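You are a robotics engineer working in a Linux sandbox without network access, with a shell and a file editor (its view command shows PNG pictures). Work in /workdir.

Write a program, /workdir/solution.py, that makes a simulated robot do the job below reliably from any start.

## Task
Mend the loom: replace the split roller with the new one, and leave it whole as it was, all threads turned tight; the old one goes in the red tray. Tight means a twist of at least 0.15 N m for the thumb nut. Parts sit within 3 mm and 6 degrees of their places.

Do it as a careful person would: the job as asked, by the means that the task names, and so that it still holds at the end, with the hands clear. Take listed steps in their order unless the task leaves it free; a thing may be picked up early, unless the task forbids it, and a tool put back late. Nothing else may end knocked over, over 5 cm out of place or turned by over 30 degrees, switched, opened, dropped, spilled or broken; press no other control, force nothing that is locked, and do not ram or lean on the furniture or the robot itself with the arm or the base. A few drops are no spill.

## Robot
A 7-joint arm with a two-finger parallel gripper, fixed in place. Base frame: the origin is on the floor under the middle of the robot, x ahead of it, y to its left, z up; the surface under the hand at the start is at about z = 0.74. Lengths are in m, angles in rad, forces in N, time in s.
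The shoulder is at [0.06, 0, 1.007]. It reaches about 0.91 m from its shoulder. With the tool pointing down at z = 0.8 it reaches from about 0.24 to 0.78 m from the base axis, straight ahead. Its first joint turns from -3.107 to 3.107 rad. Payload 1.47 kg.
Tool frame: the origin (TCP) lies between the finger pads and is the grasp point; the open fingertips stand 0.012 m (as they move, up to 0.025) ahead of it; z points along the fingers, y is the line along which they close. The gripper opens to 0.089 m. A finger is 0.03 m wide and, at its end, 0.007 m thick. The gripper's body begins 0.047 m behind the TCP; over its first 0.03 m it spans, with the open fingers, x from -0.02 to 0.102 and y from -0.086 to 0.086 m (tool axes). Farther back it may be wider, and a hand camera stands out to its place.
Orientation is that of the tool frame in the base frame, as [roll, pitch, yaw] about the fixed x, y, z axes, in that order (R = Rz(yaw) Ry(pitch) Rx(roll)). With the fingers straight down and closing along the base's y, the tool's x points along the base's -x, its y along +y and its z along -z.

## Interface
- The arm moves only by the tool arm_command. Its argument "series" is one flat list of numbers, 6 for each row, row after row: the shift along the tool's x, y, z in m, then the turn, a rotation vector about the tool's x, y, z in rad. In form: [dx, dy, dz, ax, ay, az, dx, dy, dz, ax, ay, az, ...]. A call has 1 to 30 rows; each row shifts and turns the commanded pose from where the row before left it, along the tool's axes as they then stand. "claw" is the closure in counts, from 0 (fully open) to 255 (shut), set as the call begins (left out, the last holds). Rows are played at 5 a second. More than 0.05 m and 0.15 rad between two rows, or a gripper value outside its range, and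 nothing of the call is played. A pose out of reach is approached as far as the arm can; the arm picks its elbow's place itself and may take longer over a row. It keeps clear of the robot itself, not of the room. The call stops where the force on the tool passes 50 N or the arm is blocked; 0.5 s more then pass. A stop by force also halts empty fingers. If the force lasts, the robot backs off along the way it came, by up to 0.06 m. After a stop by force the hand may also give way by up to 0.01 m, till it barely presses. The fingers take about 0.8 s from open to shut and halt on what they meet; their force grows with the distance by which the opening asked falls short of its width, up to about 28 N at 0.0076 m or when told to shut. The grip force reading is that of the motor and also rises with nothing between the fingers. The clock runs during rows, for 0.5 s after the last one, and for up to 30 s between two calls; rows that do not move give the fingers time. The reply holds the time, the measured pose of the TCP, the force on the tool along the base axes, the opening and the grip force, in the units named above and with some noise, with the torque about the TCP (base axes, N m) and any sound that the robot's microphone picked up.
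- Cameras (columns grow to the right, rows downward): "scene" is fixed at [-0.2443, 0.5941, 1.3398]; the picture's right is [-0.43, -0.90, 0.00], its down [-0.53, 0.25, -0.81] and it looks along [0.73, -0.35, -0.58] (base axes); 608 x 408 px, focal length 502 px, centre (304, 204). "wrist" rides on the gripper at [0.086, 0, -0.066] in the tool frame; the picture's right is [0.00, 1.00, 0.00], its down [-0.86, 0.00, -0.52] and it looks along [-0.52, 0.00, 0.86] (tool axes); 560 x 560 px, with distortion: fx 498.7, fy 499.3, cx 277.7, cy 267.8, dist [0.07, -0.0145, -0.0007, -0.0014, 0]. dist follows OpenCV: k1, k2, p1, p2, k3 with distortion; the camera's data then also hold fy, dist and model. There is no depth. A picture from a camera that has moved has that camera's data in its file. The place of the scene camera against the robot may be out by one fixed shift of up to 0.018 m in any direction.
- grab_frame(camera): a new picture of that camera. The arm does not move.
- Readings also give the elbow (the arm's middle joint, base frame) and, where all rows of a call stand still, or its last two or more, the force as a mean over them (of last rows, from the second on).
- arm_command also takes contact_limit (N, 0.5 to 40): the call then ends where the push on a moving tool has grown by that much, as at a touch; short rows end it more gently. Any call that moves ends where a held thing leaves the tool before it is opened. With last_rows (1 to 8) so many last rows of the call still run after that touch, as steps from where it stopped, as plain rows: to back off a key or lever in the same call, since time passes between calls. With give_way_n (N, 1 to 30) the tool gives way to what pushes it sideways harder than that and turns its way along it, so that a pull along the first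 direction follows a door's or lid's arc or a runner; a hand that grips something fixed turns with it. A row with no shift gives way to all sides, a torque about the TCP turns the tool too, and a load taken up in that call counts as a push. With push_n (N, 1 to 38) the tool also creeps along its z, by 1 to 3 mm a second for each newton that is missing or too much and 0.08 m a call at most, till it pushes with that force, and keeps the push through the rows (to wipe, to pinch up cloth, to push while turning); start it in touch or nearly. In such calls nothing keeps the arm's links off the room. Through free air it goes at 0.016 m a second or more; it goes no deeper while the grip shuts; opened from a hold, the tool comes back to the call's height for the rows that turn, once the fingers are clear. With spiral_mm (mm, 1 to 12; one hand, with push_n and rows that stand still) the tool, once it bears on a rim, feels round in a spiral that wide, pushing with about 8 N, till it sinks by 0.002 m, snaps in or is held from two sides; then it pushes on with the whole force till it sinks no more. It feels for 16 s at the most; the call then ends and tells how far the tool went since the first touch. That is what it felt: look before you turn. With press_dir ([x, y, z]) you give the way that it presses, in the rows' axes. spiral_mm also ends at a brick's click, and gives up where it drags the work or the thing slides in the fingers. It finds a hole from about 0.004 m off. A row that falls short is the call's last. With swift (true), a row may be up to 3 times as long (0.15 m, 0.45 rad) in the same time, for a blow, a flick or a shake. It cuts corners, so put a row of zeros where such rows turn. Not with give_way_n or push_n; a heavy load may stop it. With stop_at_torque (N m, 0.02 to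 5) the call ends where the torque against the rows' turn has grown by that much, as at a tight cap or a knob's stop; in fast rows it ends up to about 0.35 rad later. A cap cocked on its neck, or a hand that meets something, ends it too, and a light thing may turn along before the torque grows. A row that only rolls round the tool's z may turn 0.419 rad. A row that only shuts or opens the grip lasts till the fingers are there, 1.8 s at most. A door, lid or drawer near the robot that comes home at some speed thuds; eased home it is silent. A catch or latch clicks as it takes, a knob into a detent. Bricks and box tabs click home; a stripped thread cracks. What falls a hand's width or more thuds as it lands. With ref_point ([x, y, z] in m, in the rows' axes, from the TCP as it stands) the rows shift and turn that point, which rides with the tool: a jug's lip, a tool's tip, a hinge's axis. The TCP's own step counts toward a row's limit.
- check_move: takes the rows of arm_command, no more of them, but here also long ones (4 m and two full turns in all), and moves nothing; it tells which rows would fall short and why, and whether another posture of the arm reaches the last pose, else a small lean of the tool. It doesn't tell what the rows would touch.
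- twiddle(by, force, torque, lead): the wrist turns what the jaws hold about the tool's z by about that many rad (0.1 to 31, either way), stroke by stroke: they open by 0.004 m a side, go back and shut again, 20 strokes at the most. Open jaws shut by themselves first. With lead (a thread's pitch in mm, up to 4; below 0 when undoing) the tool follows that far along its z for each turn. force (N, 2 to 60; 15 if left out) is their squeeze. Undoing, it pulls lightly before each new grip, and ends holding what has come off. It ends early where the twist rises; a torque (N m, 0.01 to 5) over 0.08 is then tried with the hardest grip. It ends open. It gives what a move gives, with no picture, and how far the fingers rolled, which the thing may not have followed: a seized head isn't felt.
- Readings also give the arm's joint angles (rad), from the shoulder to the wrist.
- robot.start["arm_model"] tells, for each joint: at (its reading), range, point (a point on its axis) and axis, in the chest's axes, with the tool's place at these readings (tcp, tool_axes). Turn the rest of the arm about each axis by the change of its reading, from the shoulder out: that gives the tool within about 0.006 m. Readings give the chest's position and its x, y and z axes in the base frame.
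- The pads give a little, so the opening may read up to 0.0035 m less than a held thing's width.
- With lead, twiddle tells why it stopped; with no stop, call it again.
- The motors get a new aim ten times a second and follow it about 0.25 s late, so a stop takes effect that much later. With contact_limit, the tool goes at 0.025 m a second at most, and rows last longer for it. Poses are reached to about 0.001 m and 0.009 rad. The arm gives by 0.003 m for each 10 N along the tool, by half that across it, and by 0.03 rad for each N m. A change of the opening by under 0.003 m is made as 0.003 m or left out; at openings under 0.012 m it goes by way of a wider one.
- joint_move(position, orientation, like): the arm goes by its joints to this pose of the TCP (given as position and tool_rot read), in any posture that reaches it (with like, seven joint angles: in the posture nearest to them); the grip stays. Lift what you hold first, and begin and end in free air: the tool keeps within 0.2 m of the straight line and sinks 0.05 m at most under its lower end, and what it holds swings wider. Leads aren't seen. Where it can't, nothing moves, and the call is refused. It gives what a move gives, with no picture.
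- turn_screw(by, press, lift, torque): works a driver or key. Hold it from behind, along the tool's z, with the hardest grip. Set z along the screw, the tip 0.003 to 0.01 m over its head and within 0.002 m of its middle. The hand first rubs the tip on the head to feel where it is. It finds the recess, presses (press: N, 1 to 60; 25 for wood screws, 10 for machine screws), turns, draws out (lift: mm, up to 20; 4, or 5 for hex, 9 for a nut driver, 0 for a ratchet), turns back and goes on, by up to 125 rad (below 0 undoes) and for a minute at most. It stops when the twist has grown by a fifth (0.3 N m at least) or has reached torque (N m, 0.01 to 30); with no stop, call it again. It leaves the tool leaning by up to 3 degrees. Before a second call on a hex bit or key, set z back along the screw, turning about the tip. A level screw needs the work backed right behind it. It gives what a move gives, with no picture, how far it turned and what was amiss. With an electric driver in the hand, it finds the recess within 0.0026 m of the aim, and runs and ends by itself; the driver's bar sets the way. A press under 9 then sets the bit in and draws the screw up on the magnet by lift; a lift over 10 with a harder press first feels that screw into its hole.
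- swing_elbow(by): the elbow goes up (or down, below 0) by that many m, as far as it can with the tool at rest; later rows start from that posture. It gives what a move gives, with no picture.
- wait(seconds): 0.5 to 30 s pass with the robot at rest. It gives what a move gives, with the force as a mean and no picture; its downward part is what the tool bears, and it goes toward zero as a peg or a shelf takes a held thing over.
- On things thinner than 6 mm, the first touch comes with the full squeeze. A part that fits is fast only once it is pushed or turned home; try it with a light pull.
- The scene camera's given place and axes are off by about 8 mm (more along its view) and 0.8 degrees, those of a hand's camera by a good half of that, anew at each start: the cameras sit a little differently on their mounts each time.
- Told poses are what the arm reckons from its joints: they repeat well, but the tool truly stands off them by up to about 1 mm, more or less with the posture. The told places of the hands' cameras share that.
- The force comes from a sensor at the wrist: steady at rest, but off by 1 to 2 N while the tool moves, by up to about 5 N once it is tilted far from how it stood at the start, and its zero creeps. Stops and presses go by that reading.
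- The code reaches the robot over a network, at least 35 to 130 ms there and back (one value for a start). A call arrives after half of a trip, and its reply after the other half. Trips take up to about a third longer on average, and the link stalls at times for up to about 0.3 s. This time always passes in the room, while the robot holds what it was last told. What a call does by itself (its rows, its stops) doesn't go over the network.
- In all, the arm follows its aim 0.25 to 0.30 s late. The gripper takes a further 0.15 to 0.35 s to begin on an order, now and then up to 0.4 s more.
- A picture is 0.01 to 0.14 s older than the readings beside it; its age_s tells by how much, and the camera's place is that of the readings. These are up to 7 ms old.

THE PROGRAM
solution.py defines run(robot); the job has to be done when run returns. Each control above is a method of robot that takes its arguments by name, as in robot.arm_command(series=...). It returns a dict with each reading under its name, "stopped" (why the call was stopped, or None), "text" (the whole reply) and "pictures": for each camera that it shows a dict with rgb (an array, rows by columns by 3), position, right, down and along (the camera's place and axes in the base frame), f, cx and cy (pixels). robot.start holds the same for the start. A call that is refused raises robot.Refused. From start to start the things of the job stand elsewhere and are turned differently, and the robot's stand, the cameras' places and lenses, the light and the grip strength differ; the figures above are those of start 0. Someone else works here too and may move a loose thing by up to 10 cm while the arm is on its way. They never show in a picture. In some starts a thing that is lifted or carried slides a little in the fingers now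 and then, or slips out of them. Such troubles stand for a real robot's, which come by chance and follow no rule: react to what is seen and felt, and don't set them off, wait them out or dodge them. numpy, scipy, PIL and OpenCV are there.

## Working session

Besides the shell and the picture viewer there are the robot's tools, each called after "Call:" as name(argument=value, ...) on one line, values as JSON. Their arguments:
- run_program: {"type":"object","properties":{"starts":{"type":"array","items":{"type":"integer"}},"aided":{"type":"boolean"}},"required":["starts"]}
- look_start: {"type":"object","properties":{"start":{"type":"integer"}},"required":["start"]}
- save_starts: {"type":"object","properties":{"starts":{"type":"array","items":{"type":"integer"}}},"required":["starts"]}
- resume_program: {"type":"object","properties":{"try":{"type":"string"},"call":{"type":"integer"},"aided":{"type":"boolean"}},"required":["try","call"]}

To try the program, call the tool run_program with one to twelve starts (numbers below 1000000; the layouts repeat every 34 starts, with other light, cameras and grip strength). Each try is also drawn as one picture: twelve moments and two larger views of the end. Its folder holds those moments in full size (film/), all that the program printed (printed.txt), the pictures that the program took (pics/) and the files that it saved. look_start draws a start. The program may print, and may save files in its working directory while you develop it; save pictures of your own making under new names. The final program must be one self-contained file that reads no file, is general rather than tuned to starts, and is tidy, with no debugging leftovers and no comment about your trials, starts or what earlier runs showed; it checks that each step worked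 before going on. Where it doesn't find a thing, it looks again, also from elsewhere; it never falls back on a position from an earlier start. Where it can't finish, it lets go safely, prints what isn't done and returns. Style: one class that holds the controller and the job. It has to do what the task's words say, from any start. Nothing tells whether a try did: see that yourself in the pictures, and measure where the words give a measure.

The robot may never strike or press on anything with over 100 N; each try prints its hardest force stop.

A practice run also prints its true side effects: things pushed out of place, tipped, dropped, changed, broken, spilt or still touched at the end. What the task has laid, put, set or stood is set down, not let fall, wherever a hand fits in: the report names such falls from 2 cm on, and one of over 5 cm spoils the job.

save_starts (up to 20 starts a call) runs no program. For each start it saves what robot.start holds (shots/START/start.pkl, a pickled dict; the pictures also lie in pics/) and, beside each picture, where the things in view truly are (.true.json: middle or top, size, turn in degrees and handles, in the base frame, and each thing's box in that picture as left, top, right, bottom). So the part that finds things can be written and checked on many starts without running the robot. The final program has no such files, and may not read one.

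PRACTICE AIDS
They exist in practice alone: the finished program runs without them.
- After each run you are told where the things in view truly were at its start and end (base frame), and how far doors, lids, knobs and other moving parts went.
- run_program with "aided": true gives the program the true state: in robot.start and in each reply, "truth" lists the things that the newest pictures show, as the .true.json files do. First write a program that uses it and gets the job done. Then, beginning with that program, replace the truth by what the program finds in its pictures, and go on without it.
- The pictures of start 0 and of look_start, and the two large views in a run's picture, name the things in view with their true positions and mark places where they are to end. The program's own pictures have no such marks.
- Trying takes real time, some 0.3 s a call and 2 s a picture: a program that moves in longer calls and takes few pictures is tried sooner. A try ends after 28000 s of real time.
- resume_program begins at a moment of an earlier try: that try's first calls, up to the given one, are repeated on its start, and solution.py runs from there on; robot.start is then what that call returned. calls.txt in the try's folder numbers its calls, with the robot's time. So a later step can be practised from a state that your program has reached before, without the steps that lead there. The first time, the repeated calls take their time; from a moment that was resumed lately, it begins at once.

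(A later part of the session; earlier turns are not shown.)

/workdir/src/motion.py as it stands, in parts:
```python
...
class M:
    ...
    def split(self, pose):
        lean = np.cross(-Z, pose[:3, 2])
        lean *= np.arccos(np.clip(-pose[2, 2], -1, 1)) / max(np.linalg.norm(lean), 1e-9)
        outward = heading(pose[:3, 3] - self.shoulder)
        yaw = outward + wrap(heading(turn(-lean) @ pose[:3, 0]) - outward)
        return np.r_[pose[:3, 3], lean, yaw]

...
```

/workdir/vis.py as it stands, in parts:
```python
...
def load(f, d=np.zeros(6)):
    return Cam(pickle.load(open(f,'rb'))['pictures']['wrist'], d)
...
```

```bash
cd /workdir && ls && cat src/motion.py && cat ex9.py && cat sc.py && cat vis.py
```

```text
base.py
d003.npy
ex1.py
ex2.py
ex3.py
ex4.py
ex5.py
ex6.py
ex7.py
ex8.py
ex9.py
m1.py
pics
runs
sc.py
shots
show.py
solution.py
src
start0
tab.py
view
vis.py
import cv2
import numpy as np
from types import SimpleNamespace
from scipy.spatial.transform import Rotation

X, Y, Z = np.eye(3)
STILL = [0.0] * 6
OPEN = 0.0889

def frame(place=(0, 0, 0), axes=np.eye(3)):
    pose = np.eye(4)
    pose[:3, :3], pose[:3, 3] = axes, place
    return pose

def turn(vector):
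    return Rotation.from_rotvec(vector).as_matrix()

def turn_of(axes):
    return Rotation.from_matrix(axes).as_rotvec()

def apply(pose, points):
    return np.asarray(points, float) @ pose[:3, :3].T + pose[:3, 3]

def wrap(angle):
    return (angle + np.pi) % (2 * np.pi) - np.pi

def heading(vector):
    return np.arctan2(vector[1], vector[0])

def downward(yaw):
    return turn(yaw * Z) @ np.diag([1.0, -1.0, -1.0])

class M:
    def __init__(self, robot):
        self.robot = robot
        self.reading = robot.start
        self.aim = self.tool()
        arm = robot.start["arm_model"]
        joints = np.array(arm["point"])
        axis = np.array(arm["tool_axes"])[:, 2] * 0 + np.array(arm["axis"][6])
        hand = np.array(arm["tcp"]) - joints[5]
        self.shoulder = joints[1] + robot.start["chest position"]
        self.arm_length = np.linalg.norm(joints[3] - joints[1]) + np.linalg.norm(joints[5] - joints[3])
        self.hand_length = abs(hand @ axis)
        self.hand_offset = np.linalg.norm(np.cross(hand, axis))
        w = robot.start["pictures"]["wrist"]
        self.mount = np.linalg.inv(self.tool()) @ frame(w["position"], np.array([w["right"], w["down"], w["along"]]).T)

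    def tool(self):
        return frame(self.reading["position"], Rotation.from_euler("xyz", self.reading["tool_rot"]).as_matrix())

    def spare_reach(self, pose):
        wrist = pose[:3, 3] - self.hand_length * pose[:3, 2] - self.shoulder
        along = wrist @ pose[:3, 2]
        across = np.linalg.norm(wrist - along * pose[:3, 2])
        return self.arm_length - np.hypot(along, across - self.hand_offset)

    def play(self, rows, **options):
        for first in range(0, len(rows), 30):
            batch = np.array(rows[first:first + 30], float)
            self.reading = self.robot.arm_command(series=batch.ravel().tolist(), **options)
            for row in batch:
                self.aim = self.aim @ frame(row[:3], turn(row[3:]))
            tool = self.tool()
            shift, twist = tool[:3, 3] - self.aim[:3, 3], turn_of(tool[:3, :3] @ self.aim[:3, :3].T)
            if self.reading["stopped"] or np.linalg.norm(shift) > 0.005 or np.linalg.norm(twist) > 0.04:
                self.aim = tool
                return False
            self.aim = frame(self.aim[:3, 3] + shift / 2, turn(twist / 2) @ self.aim[:3, :3])
        return True

    def split(self, pose):
        lean = np.cross(-Z, pose[:3, 2])
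        lean *= np.arccos(np.clip(-pose[2, 2], -1, 1)) / max(np.linalg.norm(lean), 1e-9)
        outward = heading(pose[:3, 3] - self.shoulder)
        yaw = outward + wrap(heading(turn(-lean) @ pose[:3, 0]) - outward)
        return np.r_[pose[:3, 3], lean, yaw]

    def rows_to(self, goal, step=0.03):
        a, b = self.split(self.aim), self.split(goal)
        count = int(max(np.linalg.norm(b[:3] - a[:3]) / step, (np.linalg.norm(b[3:6] - a[3:6]) + abs(b[6] - a[6])) / 0.14)) + 1
        poses = [frame(s[:3], turn(s[3:6]) @ downward(s[6])) for s in np.linspace(a, b, count + 1)]
        steps = [np.linalg.inv(p) @ q for p, q in zip(poses, poses[1:])]
        return [np.r_[s[:3, 3], turn_of(s[:3, :3])] for s in steps]

    def move(self, goal, step=0.03, **options):
        return self.play(self.rows_to(goal, step), **options)

    def view_pose(self, target, distance, yaw, tilt):
        sideways = np.cross(target - self.shoulder, Z)
        for lean in np.arange(0, 0.9, 0.04):
            axes = turn(lean * sideways / np.linalg.norm(sideways)) @ downward(yaw) @ turn(tilt * Y)
            pose = frame(target - axes @ apply(self.mount, distance * Z), axes)
            if self.spare_reach(pose) > 0.02:
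                break
        return pose
import pickle
def run(robot):
    m = M(robot)
    pic = robot.start['pictures']['scene']
    rgb = cv2.GaussianBlur(pic['rgb'].astype(np.float32),(0,0),1.2)
    G = np.log(rgb+8) @ [-0.65,1,-0.35]; G[rgb.max(2)>235]=0
    mask=(G>np.mean(np.percentile(G,[50,97]))).astype(np.uint8)
    mask=cv2.morphologyEx(mask,cv2.MORPH_OPEN,np.ones((3,3),np.uint8))
    n,lab,st,_=cv2.connectedComponentsWithStats(mask)
    px=np.argwhere(np.isin(lab,[i for i in range(1,n) if st[i,4]>0.08*st[1:,4].max()]))
    rays=pic['along']+np.outer((px[:,1]-pic['cx'])/pic['f'],pic['right'])+np.outer((px[:,0]-pic['cy'])/pic['f'],pic['down'])
    P=pic['position']+rays*((0.752-pic['position'][2])/rays[:,2:])
    (cx,cy),(w,h),a=cv2.minAreaRect(P[:,:2].astype(np.float32))
    a=np.radians(a if w>h else a+90); c=np.array([cx,cy,0.752])
    if np.cos(a+np.pi/2-heading(c))<0: a+=np.pi
    B=frame(c,turn(a*Z)); print(c,w,h,np.degrees(a))
    out={'truth':robot.start['truth'],'board':B}
    def look(name,target,d,yaw,tilt):
        g=m.view_pose(target,d,yaw,tilt); ok=m.play(m.rows_to(g)+[STILL],claw=0)
        r=robot.grab_frame(camera='wrist'); out[name]=r
        if not ok: print(name,m.reading['text'][-300:])
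    m.move(frame(np.r_[m.aim[:2,3],1.07],m.aim[:3,:3]))
    for k,u in enumerate((0.22,0,-0.24)): look('s%d'%k,apply(B,[u,0.04,0]),0.42,a+np.pi/2,0.545)
    T=robot.start['truth']
    N=np.mean([t['centre'] for t in T if t['name']=='thumb nut'],0)
    rl=min([t for t in T if t['name']=='roller'],key=lambda t:t['centre'][2])
    rc=np.array(rl['centre']); o=heading(rc-m.shoulder); ry=np.radians(rl['yaw'])
    if np.cos(ry-o)<0: ry+=np.pi
    look('r0',rc,0.26,o,0.545)
    look('r1',rc,0.24,ry,0.1)
    m.move(frame(m.aim[:3,3]*[1,1,0]+[0,0,0.98],m.aim[:3,:3]))
    E=N+0.094*B[:3,0]-0.02*Z
    look('c0',E,0.22,a+np.pi,0); look('c1',E,0.22,a+np.pi/2,0.545); look('c2',E,0.22,a+np.pi/2,0.1); look('c3',E,0.22,a,0)
    pickle.dump(out,open('survey.pkl','wb'))
    print(m.reading['joint angles'])
from vis import *
import pickle
def green(rgb):
    x = cv2.GaussianBlur(rgb.astype(np.float32),(0,0),1.2)+8
    l = np.log(x)
    return l[...,1]-l[...,0], l[...,1]-l[...,2]
ims=[]
for s in range(34):
    d=pickle.load(open(f'shots/{s}/start.pkl','rb'))
    c=Cam(d['pictures']['scene'])
    gr,gb=green(c.rgb)
    G=0.65*gr+0.35*gb; lo,hi=np.percentile(G,[50,97]); m=(G>(lo+hi)/2).astype(np.uint8)
    m=cv2.morphologyEx(m,cv2.MORPH_OPEN,np.ones((3,3),np.uint8))
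    n,lab,st,_=cv2.connectedComponentsWithStats(m)
    big=[i for i in range(1,n) if st[i,4]>0.08*st[1:,4].max()]
    m=np.isin(lab,big)
    P=c.plane(np.argwhere(m)[:,::-1],0.752)
    (cx,cy),(w,h),a=cv2.minAreaRect(P[:,:2].astype(np.float32))
    if w<h: w,h,a=h,w,a+90
    T=json.load(open(f'shots/{s}/pics/000_scene.true.json'))['things']+json.load(open(f'shots/{s}/pics/000_wrist.true.json'))['things']
    N=np.unique([t['centre'] for t in T if t['name']=='thumb nut'],axis=0).mean(0)
    tc=N[:2]+np.array([-0.0106,-0.0389])
    print(s,np.round([(cx-tc[0])*1000,(cy-tc[1])*1000,w*1000,h*1000,(a+90)%180-90]).astype(int).tolist(),np.round([lo,hi],2), end='; ' if s%2==0 else '\n')
import numpy as np, cv2, pickle, json
from scipy.spatial.transform import Rotation as Rot
from scipy.optimize import least_squares
class Cam:
    def __init__(s, pic, d=np.zeros(6)):
        s.rgb = pic['rgb']
        s.R0 = Rot.from_matrix(np.array([pic['right'], pic['down'], pic['along']]).T).as_matrix()
        s.p0 = np.array(pic['position'], float)
        s.K = np.array([[pic['f'],0,pic['cx']],[0,pic.get('fy',pic['f']),pic['cy']],[0,0,1.]])
        s.dist = np.array(pic.get('dist', np.zeros(5)), float)
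        s.set(d)
    def set(s, d):
        s.R = s.R0 @ Rot.from_rotvec(d[3:]).as_matrix(); s.p = s.p0 + s.R0 @ d[:3]
    def norm(s, uv):
        return cv2.undistortPoints(np.asarray(uv, float).reshape(-1,1,2), s.K, s.dist).reshape(-1,2)
    def rays(s, uv):
        n = s.norm(uv); return np.c_[n, np.ones(len(n))] @ s.R.T
    def proj(s, P):
        X = (np.asarray(P, float).reshape(-1,3) - s.p) @ s.R
        return cv2.projectPoints(X, np.zeros(3), np.zeros(3), s.K, s.dist)[0].reshape(-1,2)
    def plane(s, uv, z):
        r = s.rays(uv); return s.p + r * ((z - s.p[2]) / r[:,2])[:,None]
def load(f, d=np.zeros(6)):
    return Cam(pickle.load(open(f,'rb'))['pictures']['wrist'], d)
def calib(cams, verbose=True):
    sift = cv2.SIFT_create(contrastThreshold=0.01)
    F = [sift.detectAndCompute(cv2.cvtColor(c.rgb, cv2.COLOR_RGB2GRAY), None) for c in cams]
    M = []
    for i in range(len(cams)):
        for j in range(i):
            m = [a for a,b in cv2.BFMatcher().knnMatch(F[i][1], F[j][1], k=2) if a.distance < 0.75*b.distance]
            if len(m) < 5: continue
            a = np.array([F[i][0][x.queryIdx].pt for x in m]); b = np.array([F[j][0][x.trainIdx].pt for x in m])
            k = np.linalg.norm(a-b,axis=1) > 5
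            if k.sum()<5: continue
            M.append((i,j,np.c_[cams[i].norm(a[k]),np.ones(k.sum())],np.c_[cams[j].norm(b[k]),np.ones(k.sum())]))
    def res(d):
        for c in cams: c.set(d)
        out=[]
        for i,j,a,b in M:
            ra=a@cams[i].R.T; rb=b@cams[j].R.T; t=cams[j].p-cams[i].p
            n=np.cross(t,ra); n/=np.linalg.norm(n,axis=1)[:,None]
            out.append(500*np.sum(n*rb,1)/np.linalg.norm(rb,axis=1))
        return np.concatenate(out)
    d=np.zeros(6)
    for sc in (5,2,0.7): d=least_squares(res,d,loss='cauchy',f_scale=sc,x_scale=0.01).x
    r=res(d)
    if verbose: print('n',len(r),'inl',(abs(r)<1.5).sum(),'med',np.median(abs(r)),'d mm',np.round(d[:3]*1000,2),'deg',np.round(np.degrees(d[3:]),2))
    return d
```

```bash
cd /workdir && cat show.py tab.py m1.py base.py; ls runs; ls runs/012_start18; python tab.py
```

```text
import sys
from PIL import Image
def mont(files,out,cols=3,scale=1.0):
    ims=[Image.open(f).convert('RGB') for f in files]
    w=max(i.width for i in ims);h=max(i.height for i in ims)
    rows=(len(ims)+cols-1)//cols
    M=Image.new('RGB',(w*cols,h*rows))
    for k,i in enumerate(ims): M.paste(i,((k%cols)*w,(k//cols)*h))
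    if scale!=1: M=M.resize((int(M.width*scale),int(M.height*scale)),Image.LANCZOS)
    M.save(out)
if __name__=='__main__':
    mont(sys.argv[4:],sys.argv[1],int(sys.argv[2]),float(sys.argv[3]))
import json,pickle,numpy as np
for s in range(34):
    T={}
    for c in ('scene','wrist'):
        for t in json.load(open(f'shots/{s}/pics/000_{c}.true.json'))['things']:
            T[(t['name'],tuple(t.get('centre',t.get('top'))))]=t
    T=list(T.values())
    d=pickle.load(open(f'shots/{s}/start.pkl','rb'))
    N=np.array([t['centre'] for t in T if t['name']=='thumb nut'])
    B=[t for t in T if t['name']=='spring bar']
    c=N.mean(0);c[2]=0;yaw=B[0]['yaw'];a=np.radians(yaw);R=np.array([[np.cos(a),np.sin(a),0],[-np.sin(a),np.cos(a),0],[0,0,1]])
    def loc(t): return np.round((R@(np.array(t.get('centre',t.get('top')))-c))*1000).astype(int).tolist()
    o=f"{s:2d} tcp {np.round(d['position'],2).tolist()} {np.round(d['tool_rot'],1).tolist()} loom {np.round(c[:2],3).tolist()} {yaw:.0f} n{len(N)} z{N[0,2]} r={np.hypot(*c[:2]):.2f}"
    for t in T:
        if t['name'] in('roller','split roller','scrap tray','leaflet'):
            if t['name']=='roller' and abs(loc(t)[2]-N[0,2]*1000+41)<5: continue
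            o+=f"|{t['name'][:3]} {loc(t)} {t['yaw']-yaw:.0f} t{t.get('tilt','')}"
    print(o, set(t['name'] for t in T)-{'roller','split roller','red tray','leaflet','green project board','loom frame','thumb nut','spring bar','scrap tray'} or '')
from vis import *
names='leaf in_hi in_lo top side_far out_lo out_lo2 side_near side_near2'.split()
C={n:load(f'runs/003_start0/{n}.pkl') for n in names}
d=calib(list(C.values()))
np.save('d003.npy',d)
c = np.array([0.449, 0.378, 0]); a = np.radians(-45)
U = np.array([np.cos(a), np.sin(a), 0]); V = np.array([-np.sin(a), np.cos(a), 0]); Z = np.array([0,0,1.])
W=lambda P: c+np.asarray(P)@np.array([U,V,Z])
def box(u0,u1,v0,v1,z0,z1):
    E=[]
    for v in(v0,v1):
        for z in(z0,z1): E.append(((u0,v,z),(u1,v,z)))
    for u in(u0,u1):
        for z in(z0,z1): E.append(((u,v0,z),(u,v1,z)))
        for v in(v0,v1): E.append(((u,v,z0),(u,v,z1)))
    return [np.linspace(a,b,8) for a,b in E]
def circ(u,v,z,r): t=np.linspace(0,2*np.pi,25); return [np.c_[u+r*np.cos(t),v+r*np.sin(t),z+0*t]]
def circv(u,v,z,r): t=np.linspace(0,2*np.pi,25); return [np.c_[u+r*np.cos(t),v+0*t,z+r*np.sin(t)]]
L=box(-148,148,-64,64,752,768)
for s in(-1,1):
    L+=box(62,114,s*46,s*64,768,814)+box(126,148,s*46,s*64,768,814)
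    L+=box(62,126,s*44,s*66,814,826)
    L+=circ(94,s*55,842,13)+circ(94,s*55,832,13)+circ(94,s*55,826,7)+circ(94,s*55,842,3)
    L+=circv(120,s*44,793,14)+circv(120,s*64,793,5)
L+=box(87,101,-44,44,814,826)
ims=[]
for n in ['in_lo','top','out_lo2','side_near2']:
    S=1.7
    im=cv2.resize(C[n].rgb,None,fx=S,fy=S,interpolation=cv2.INTER_CUBIC)[...,::-1].copy()
    for l in L:
        P=W(l/1000)
        if ((P-C[n].p)@C[n].R[:,2]).min()<0.03: continue
        q=C[n].proj(P)
        if abs(q).max()>1200: continue
        cv2.polylines(im,[np.int32(((q+.5)*S-.5)*16)],False,(255,255,0),1,cv2.LINE_AA,4)
    ims.append(im)
cv2.imwrite('view/a.png',np.vstack([np.hstack(ims[:2]),np.hstack(ims[2:])]))
import numpy as np, cv2, pickle, time
from scipy.spatial.transform import Rotation as Rot
np.set_printoptions(suppress=True, precision=2, linewidth=200)
def down(yaw, tilt=0.0):
    R = Rot.from_euler('xyz', [np.pi, 0, yaw]).as_matrix()
    return R @ Rot.from_rotvec([0, tilt, 0]).as_matrix()
Z = np.array([0,0,1.])
SKIP=('time_s','position','tool_rot','wrist_force','ft_torque','grip_width','grasp_force','joint angles','elbow','chest position','chest axes',"joints allow a turn about the tool's z of",'mean force')
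class Base:
    def __init__(s, robot):
        s.robot = robot
        s.r = robot.start
        s.sync()
    @property
    def mp(s): return np.array(s.r['position'], float)
    @property
    def mR(s): return Rot.from_euler('xyz', s.r['tool_rot']).as_matrix()
    def sync(s):
        s.p = s.mp; s.R = s.mR
    def log(s, tag):
        r = s.r
        e = Rot.from_matrix(s.mR @ s.R.T).as_rotvec()
        extra=[l[:(30 if 'changed by as much' in l else 300)] for l in r['text'].split('\n') if not l.split(':')[0] in SKIP]
        print(tag, 't', r['time_s'], 'p', np.round(s.mp*1000,1), 'F', r.get('mean force',r['wrist_force']), 'T', r['ft_torque'], 'w', r['grip_width'], extra or '')
    def rows(s, p, R, step=0.04, astep=0.14):
        d = np.asarray(p) - s.p
        rv = Rot.from_matrix(s.R.T @ R).as_rotvec()
        n = max(1, int(np.ceil(max(np.linalg.norm(d) / step, np.linalg.norm(rv) / astep))))
        out = []; Rc = s.R.copy()
        for i in range(n):
            out.append(list(Rc.T @ d / n) + list(rv / n))
            Rc = Rc @ Rot.from_rotvec(rv / n).as_matrix()
        return out
    def play(s, rows, tag=None, **kw):
        for i in range(0, len(rows), 30):
            s.r = s.robot.arm_command(series=[float(x) for r in rows[i:i+30] for x in r], **kw)
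            for r in rows[i:i+30]:
                s.p = s.p + s.R @ np.array(r[:3]); s.R = s.R @ Rot.from_rotvec(r[3:]).as_matrix()
            if s.r['stopped'] or 'push_n' in kw or 'give_way_n' in kw: s.sync(); break
            if np.linalg.norm(s.r['wrist_force'])<2.5: s.p = s.p + 0.5*(s.mp-s.p)
        if tag: s.log(tag)
    def move(s, p, R=None, step=0.04, tag='move', still=0, **kw):
        R = s.R if R is None else R
        s.play(s.rows(p, R, step)+[[0]*6]*still, tag, **kw)
    def exact(s, p, R, n=6, tag='exact'):
        for i in range(n):
            dp = p - s.mp; dR = R @ s.mR.T
            if np.linalg.norm(dp) < 0.0005 and Rot.from_matrix(dR).magnitude() < 0.006: break
            s.R = Rot.from_rotvec(0.5*Rot.from_matrix(s.mR@s.R.T).as_rotvec()).as_matrix() @ s.R
            s.move(p, R, tag=None)
        if tag: print('  ', tag, i, (s.mp-p)*1000, Rot.from_matrix(s.mR @ R.T).as_rotvec()*1000)
    def claw(s, w, tag='claw', n=1):
        s.play([[0]*6]*n, tag, claw=int(round(255*(1-w/0.0889))))
    def snap(s, name=None, cam='wrist'):
        r = s.robot.grab_frame(camera=cam)
        if name:
            pickle.dump(r, open(name + '.pkl', 'wb'))
            cv2.imwrite(name + '.png', r['pictures'][cam]['rgb'][..., ::-1])
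        return r
    def truth(s, name, near, r=None):
        r = r or s.snap()
        T = [t for t in r['truth'] if t['name']==name]
        t = min(T, key=lambda t: np.linalg.norm(np.array(t['centre'])[:2]-near[:2]))
        return t

    def look(s, P, yaw, h, name, tilt=0.545):
        R = down(yaw, tilt)
        s.move(P + h*Z - R @ np.array([0.086,0,-0.066]), R, tag=None, still=1)
        return s.snap(name)
003_start0
004_start0
005_start0
006_start0
007_start0
008_start0
009_start0
010_start0
011_start0
012_start11
012_start18
012_start25
012_start29
012_start30
012_start8
calls.txt
film
film.png
pics
printed.txt
solution.py
survey.pkl
 0 tcp [0.42, 0.33, 1.07] [3.1, 0.0, 3.1] loom [0.449, 0.378] -45 n4 z0.834 r=0.59|rol [-222, -113, 766] -44 t9|spl [120, 0, 793] 90 t6|scr [280, -5, 756] 0 t|lea [94, 253, 873] 6 t0 
 1 tcp [0.43, -0.04, 1.05] [3.1, 0.0, 3.1] loom [0.485, 0.414] -45 n4 z0.834 r=0.64|rol [-243, -88, 766] 131 t0|spl [120, 0, 793] 90 t6|scr [280, -5, 756] 0 t 
 2 tcp [0.4, 0.24, 1.06] [-3.1, 0.0, 3.1] loom [0.485, 0.484] -45 n4 z0.834 r=0.69|rol [-221, -62, 766] 49 t0|spl [120, 0, 793] 90 t0|scr [280, -5, 756] 0 t 
 3 tcp [0.47, 0.22, 1.09] [3.1, 0.0, -3.1] loom [0.485, 0.343] -45 n4 z0.834 r=0.59|rol [-208, -112, 766] 200 t9|spl [120, 0, 793] 90 t6|scr [280, -5, 756] 0 t 
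 4 tcp [0.2, 0.32, 1.02] [3.1, 0.0, 3.1] loom [0.52, 0.378] -45 n4 z0.834 r=0.64|rol [-217, 28, 766] 137 t0|spl [121, 0, 793] 90 t0|scr [280, -5, 756] 0 t 
 5 tcp [0.19, 0.38, 1.07] [-3.1, 0.0, -3.1] loom [0.449, 0.378] -45 n4 z0.834 r=0.59|rol [-261, 56, 766] 44 t9|spl [120, 0, 793] 90 t6|scr [280, -5, 756] 0 t 
 6 tcp [0.11, 0.43, 1.08] [-3.1, -0.0, 3.1] loom [0.52, 0.449] -45 n4 z0.834 r=0.69|rol [-289, -44, 766] 68 t0|spl [121, 0, 793] 90 t0|scr [280, -5, 756] 0 t 
 7 tcp [0.45, 0.1, 1.03] [-3.1, 0.0, -3.1] loom [0.449, 0.52] -45 n4 z0.834 r=0.69|rol [-236, 35, 766] 161 t0|spl [120, 0, 793] 90 t0|scr [280, -5, 756] 0 t 
 8 tcp [0.1, 0.43, 1.08] [3.1, 0.0, 3.1] loom [0.52, 0.378] -45 n4 z0.834 r=0.64|rol [-334, 16, 763] 177 t13|spl [120, 0, 793] 90 t6|scr [280, -5, 756] 0 t 
 9 tcp [0.43, 0.18, 1.05] [3.1, 0.0, -3.1] loom [0.414, 0.414] -45 n4 z0.834 r=0.58|rol [-301, 11, 766] -69 t9|spl [120, 0, 793] 90 t6|scr [280, -5, 756] 0 t 
10 tcp [0.3, 0.36, 1.07] [-3.1, 0.0, 3.1] loom [0.414, 0.414] -45 n4 z0.834 r=0.58|rol [-223, 61, 766] 68 t9|spl [120, 0, 793] 90 t6|scr [280, -5, 756] 0 t 
11 tcp [0.38, 0.11, 1.08] [-3.1, 0.0, -3.1] loom [0.485, 0.484] -45 n4 z0.834 r=0.69|rol [-208, -18, 766] -89 t0|spl [120, 0, 793] 90 t0|scr [280, -5, 756] 0 t 
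12 tcp [0.22, 0.33, 1.1] [3.1, -0.0, 3.1] loom [0.485, 0.484] -45 n4 z0.834 r=0.69|rol [-179, -40, 766] -90 t0|spl [120, 0, 793] 90 t0|scr [280, -5, 756] 0 t 
13 tcp [0.19, 0.47, 1.1] [3.1, 0.0, -3.1] loom [0.52, 0.378] -45 n4 z0.834 r=0.64|rol [-236, -81, 766] -18 t9|spl [120, 0, 793] 90 t6|scr [280, -5, 756] 0 t 
14 tcp [0.1, 0.39, 1.01] [3.1, 0.0, 3.1] loom [0.414, 0.414] -45 n4 z0.834 r=0.58|rol [-207, -132, 766] 114 t9|spl [120, 0, 793] 90 t6|scr [280, -5, 756] 0 t 
15 tcp [0.39, 0.36, 1.01] [3.1, 0.0, -3.1] loom [0.449, 0.449] -45 n4 z0.834 r=0.63|rol [-296, -74, 766] 156 t9|spl [120, 0, 793] 90 t6|scr [280, -6, 756] 0 t|lea [100, 245, 873] -2 t0 
16 tcp [0.38, 0.38, 1.07] [-3.1, 0.0, -3.1] loom [0.378, 0.378] -45 n4 z0.834 r=0.54|rol [-284, 42, 766] -85 t9|spl [120, 0, 793] 90 t6|scr [280, -5, 756] 0 t|lea [64, 289, 873] -13 t0 
17 tcp [0.38, 0.37, 1.09] [3.1, 0.0, -3.1] loom [0.485, 0.484] -45 n4 z0.834 r=0.69|rol [-284, 22, 766] -129 t9|spl [120, 0, 793] 90 t6|scr [280, -5, 756] 0 t 
18 tcp [0.06, 0.47, 1.02] [3.1, -0.0, -3.1] loom [0.449, 0.52] -45 n4 z0.834 r=0.69|rol [-273, 65, 766] 159 t9|spl [120, 0, 793] 90 t6|scr [280, -5, 756] 0 t 
19 tcp [0.38, 0.37, 1.08] [3.1, 0.0, 3.1] loom [0.449, 0.378] -45 n4 z0.834 r=0.59|rol [-189, -112, 766] 179 t9|spl [120, 0, 793] 90 t6|scr [280, -5, 756] 0 t 
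20 tcp [0.42, 0.24, 1.01] [-3.1, -0.0, 3.1] loom [0.414, 0.414] -45 n4 z0.834 r=0.58|rol [-232, -81, 766] 161 t34|spl [120, 0, 793] 90 t6|scr [280, -5, 756] 0 t|lea [82, 293, 873] -16 t0 
21 tcp [0.0, 0.42, 1.1] [3.1, 0.0, -3.1] loom [0.343, 0.414] -45 n4 z0.834 r=0.54|rol [-263, -89, 766] 16 t9|spl [120, 0, 793] 90 t6|scr [280, -5, 756] 0 t 
22 tcp [0.04, 0.47, 1.08] [3.1, 0.0, -3.1] loom [0.52, 0.449] -45 n4 z0.834 r=0.69|rol [-316, -22, 766] -34 t9|spl [120, 0, 793] 90 t6|scr [280, -5, 756] 0 t 
23 tcp [0.43, 0.16, 1.06] [3.1, 0.0, -3.1] loom [0.449, 0.449] -45 n4 z0.834 r=0.63|rol [-258, 90, 766] -69 t9|spl [120, 0, 793] 90 t6|scr [280, -6, 756] 0 t 
24 tcp [0.24, 0.27, 1.07] [-3.1, 0.0, -3.1] loom [0.485, 0.414] -45 n4 z0.834 r=0.64|rol [-281, 74, 766] -73 t9|spl [120, 0, 793] 90 t6|scr [280, -5, 756] 0 t 
25 tcp [0.43, -0.01, 1.08] [-3.1, -0.0, 3.1] loom [0.449, 0.378] -45 n4 z0.834 r=0.59|rol [-53, 199, 754] 2 t9|spl [121, 0, 793] 90 t0|scr [280, -5, 756] 0 t 
26 tcp [0.41, 0.17, 1.01] [-3.1, 0.0, 3.1] loom [0.449, 0.449] -45 n4 z0.834 r=0.63|rol [-273, 66, 766] 99 t0|spl [120, 0, 793] 90 t6|scr [280, -6, 756] 0 t 
27 tcp [0.11, 0.42, 1.02] [3.1, 0.0, -3.1] loom [0.378, 0.449] -45 n4 z0.834 r=0.59|rol [-280, 28, 766] 13 t27|spl [120, 0, 793] 90 t5|scr [280, -5, 756] 0 t 
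28 tcp [-0.03, 0.47, 1.06] [-3.1, 0.0, 3.1] loom [0.378, 0.449] -45 n4 z0.834 r=0.59|rol [-229, -122, 766] 39 t9|spl [120, 0, 793] 90 t6|scr [280, -5, 756] 0 t 
29 tcp [0.16, 0.49, 1.1] [3.1, 0.0, -3.1] loom [0.59, 0.378] -45 n4 z0.834 r=0.70|rol [-314, -33, 766] 106 t9|spl [120, 0, 793] 90 t5|scr [280, -5, 756] 0 t 
30 tcp [0.41, 0.24, 1.06] [-3.1, 0.0, -3.1] loom [0.449, 0.52] -45 n4 z0.834 r=0.69|rol [-134, -94, 766] 0 t9|spl [120, 0, 793] 90 t6|scr [280, -5, 756] 0 t 
31 tcp [0.24, 0.3, 1.07] [3.1, 0.0, 3.1] loom [0.52, 0.378] -45 n4 z0.834 r=0.64|rol [-198, 50, 766] -79 t0|spl [121, 0, 793] 90 t0|scr [280, -5, 756] 0 t 
32 tcp [0.39, 0.36, 1.1] [3.1, 0.0, 3.1] loom [0.449, 0.308] -45 n4 z0.834 r=0.54|rol [-192, -121, 766] 159 t9|spl [120, 0, 793] 90 t6|scr [280, -5, 756] 0 t|lea [30, 246, 873] -2 t0 
33 tcp [0.4, -0.01, 1.08] [-3.1, 0.0, -3.1] loom [0.449, 0.378] -45 n4 z0.834 r=0.59|rol [-300, -18, 766] -63 t0|spl [121, 0, 793] 90 t0|scr [280, -5, 756] 0 t 
```

```bash
cd /workdir && cat > dump.py <<'EOF'
import pickle,sys,cv2,numpy as np
ims=[]
for s in sys.argv[2].split(','):
    d=pickle.load(open(s,'rb'))
    for n in sys.argv[3].split(','):
        ims.append(d[n]['pictures']['wrist']['rgb'][...,::-1])
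cols=int(sys.argv[4]); sc=float(sys.argv[5])
while len(ims)%cols: ims.append(ims[0]*0)
M=np.vstack([np.hstack(ims[i:i+cols]) for i in range(0,len(ims),cols)])
cv2.imwrite(sys.argv[1],cv2.resize(M,None,fx=sc,fy=sc,interpolation=cv2.INTER_AREA))
EOF
python dump.py view/a.png runs/012_start18/survey.pkl s0,s1,s2,r0,r1,c0,c1,c2,c3 3 1.0; python dump.py view/b.png runs/012_start29/survey.pkl,runs/012_start30/survey.pkl,runs/012_start8/survey.pkl,runs/012_start11/survey.pkl s0,s1,s2,c1 4 0.7
```

```text
(no output)
```

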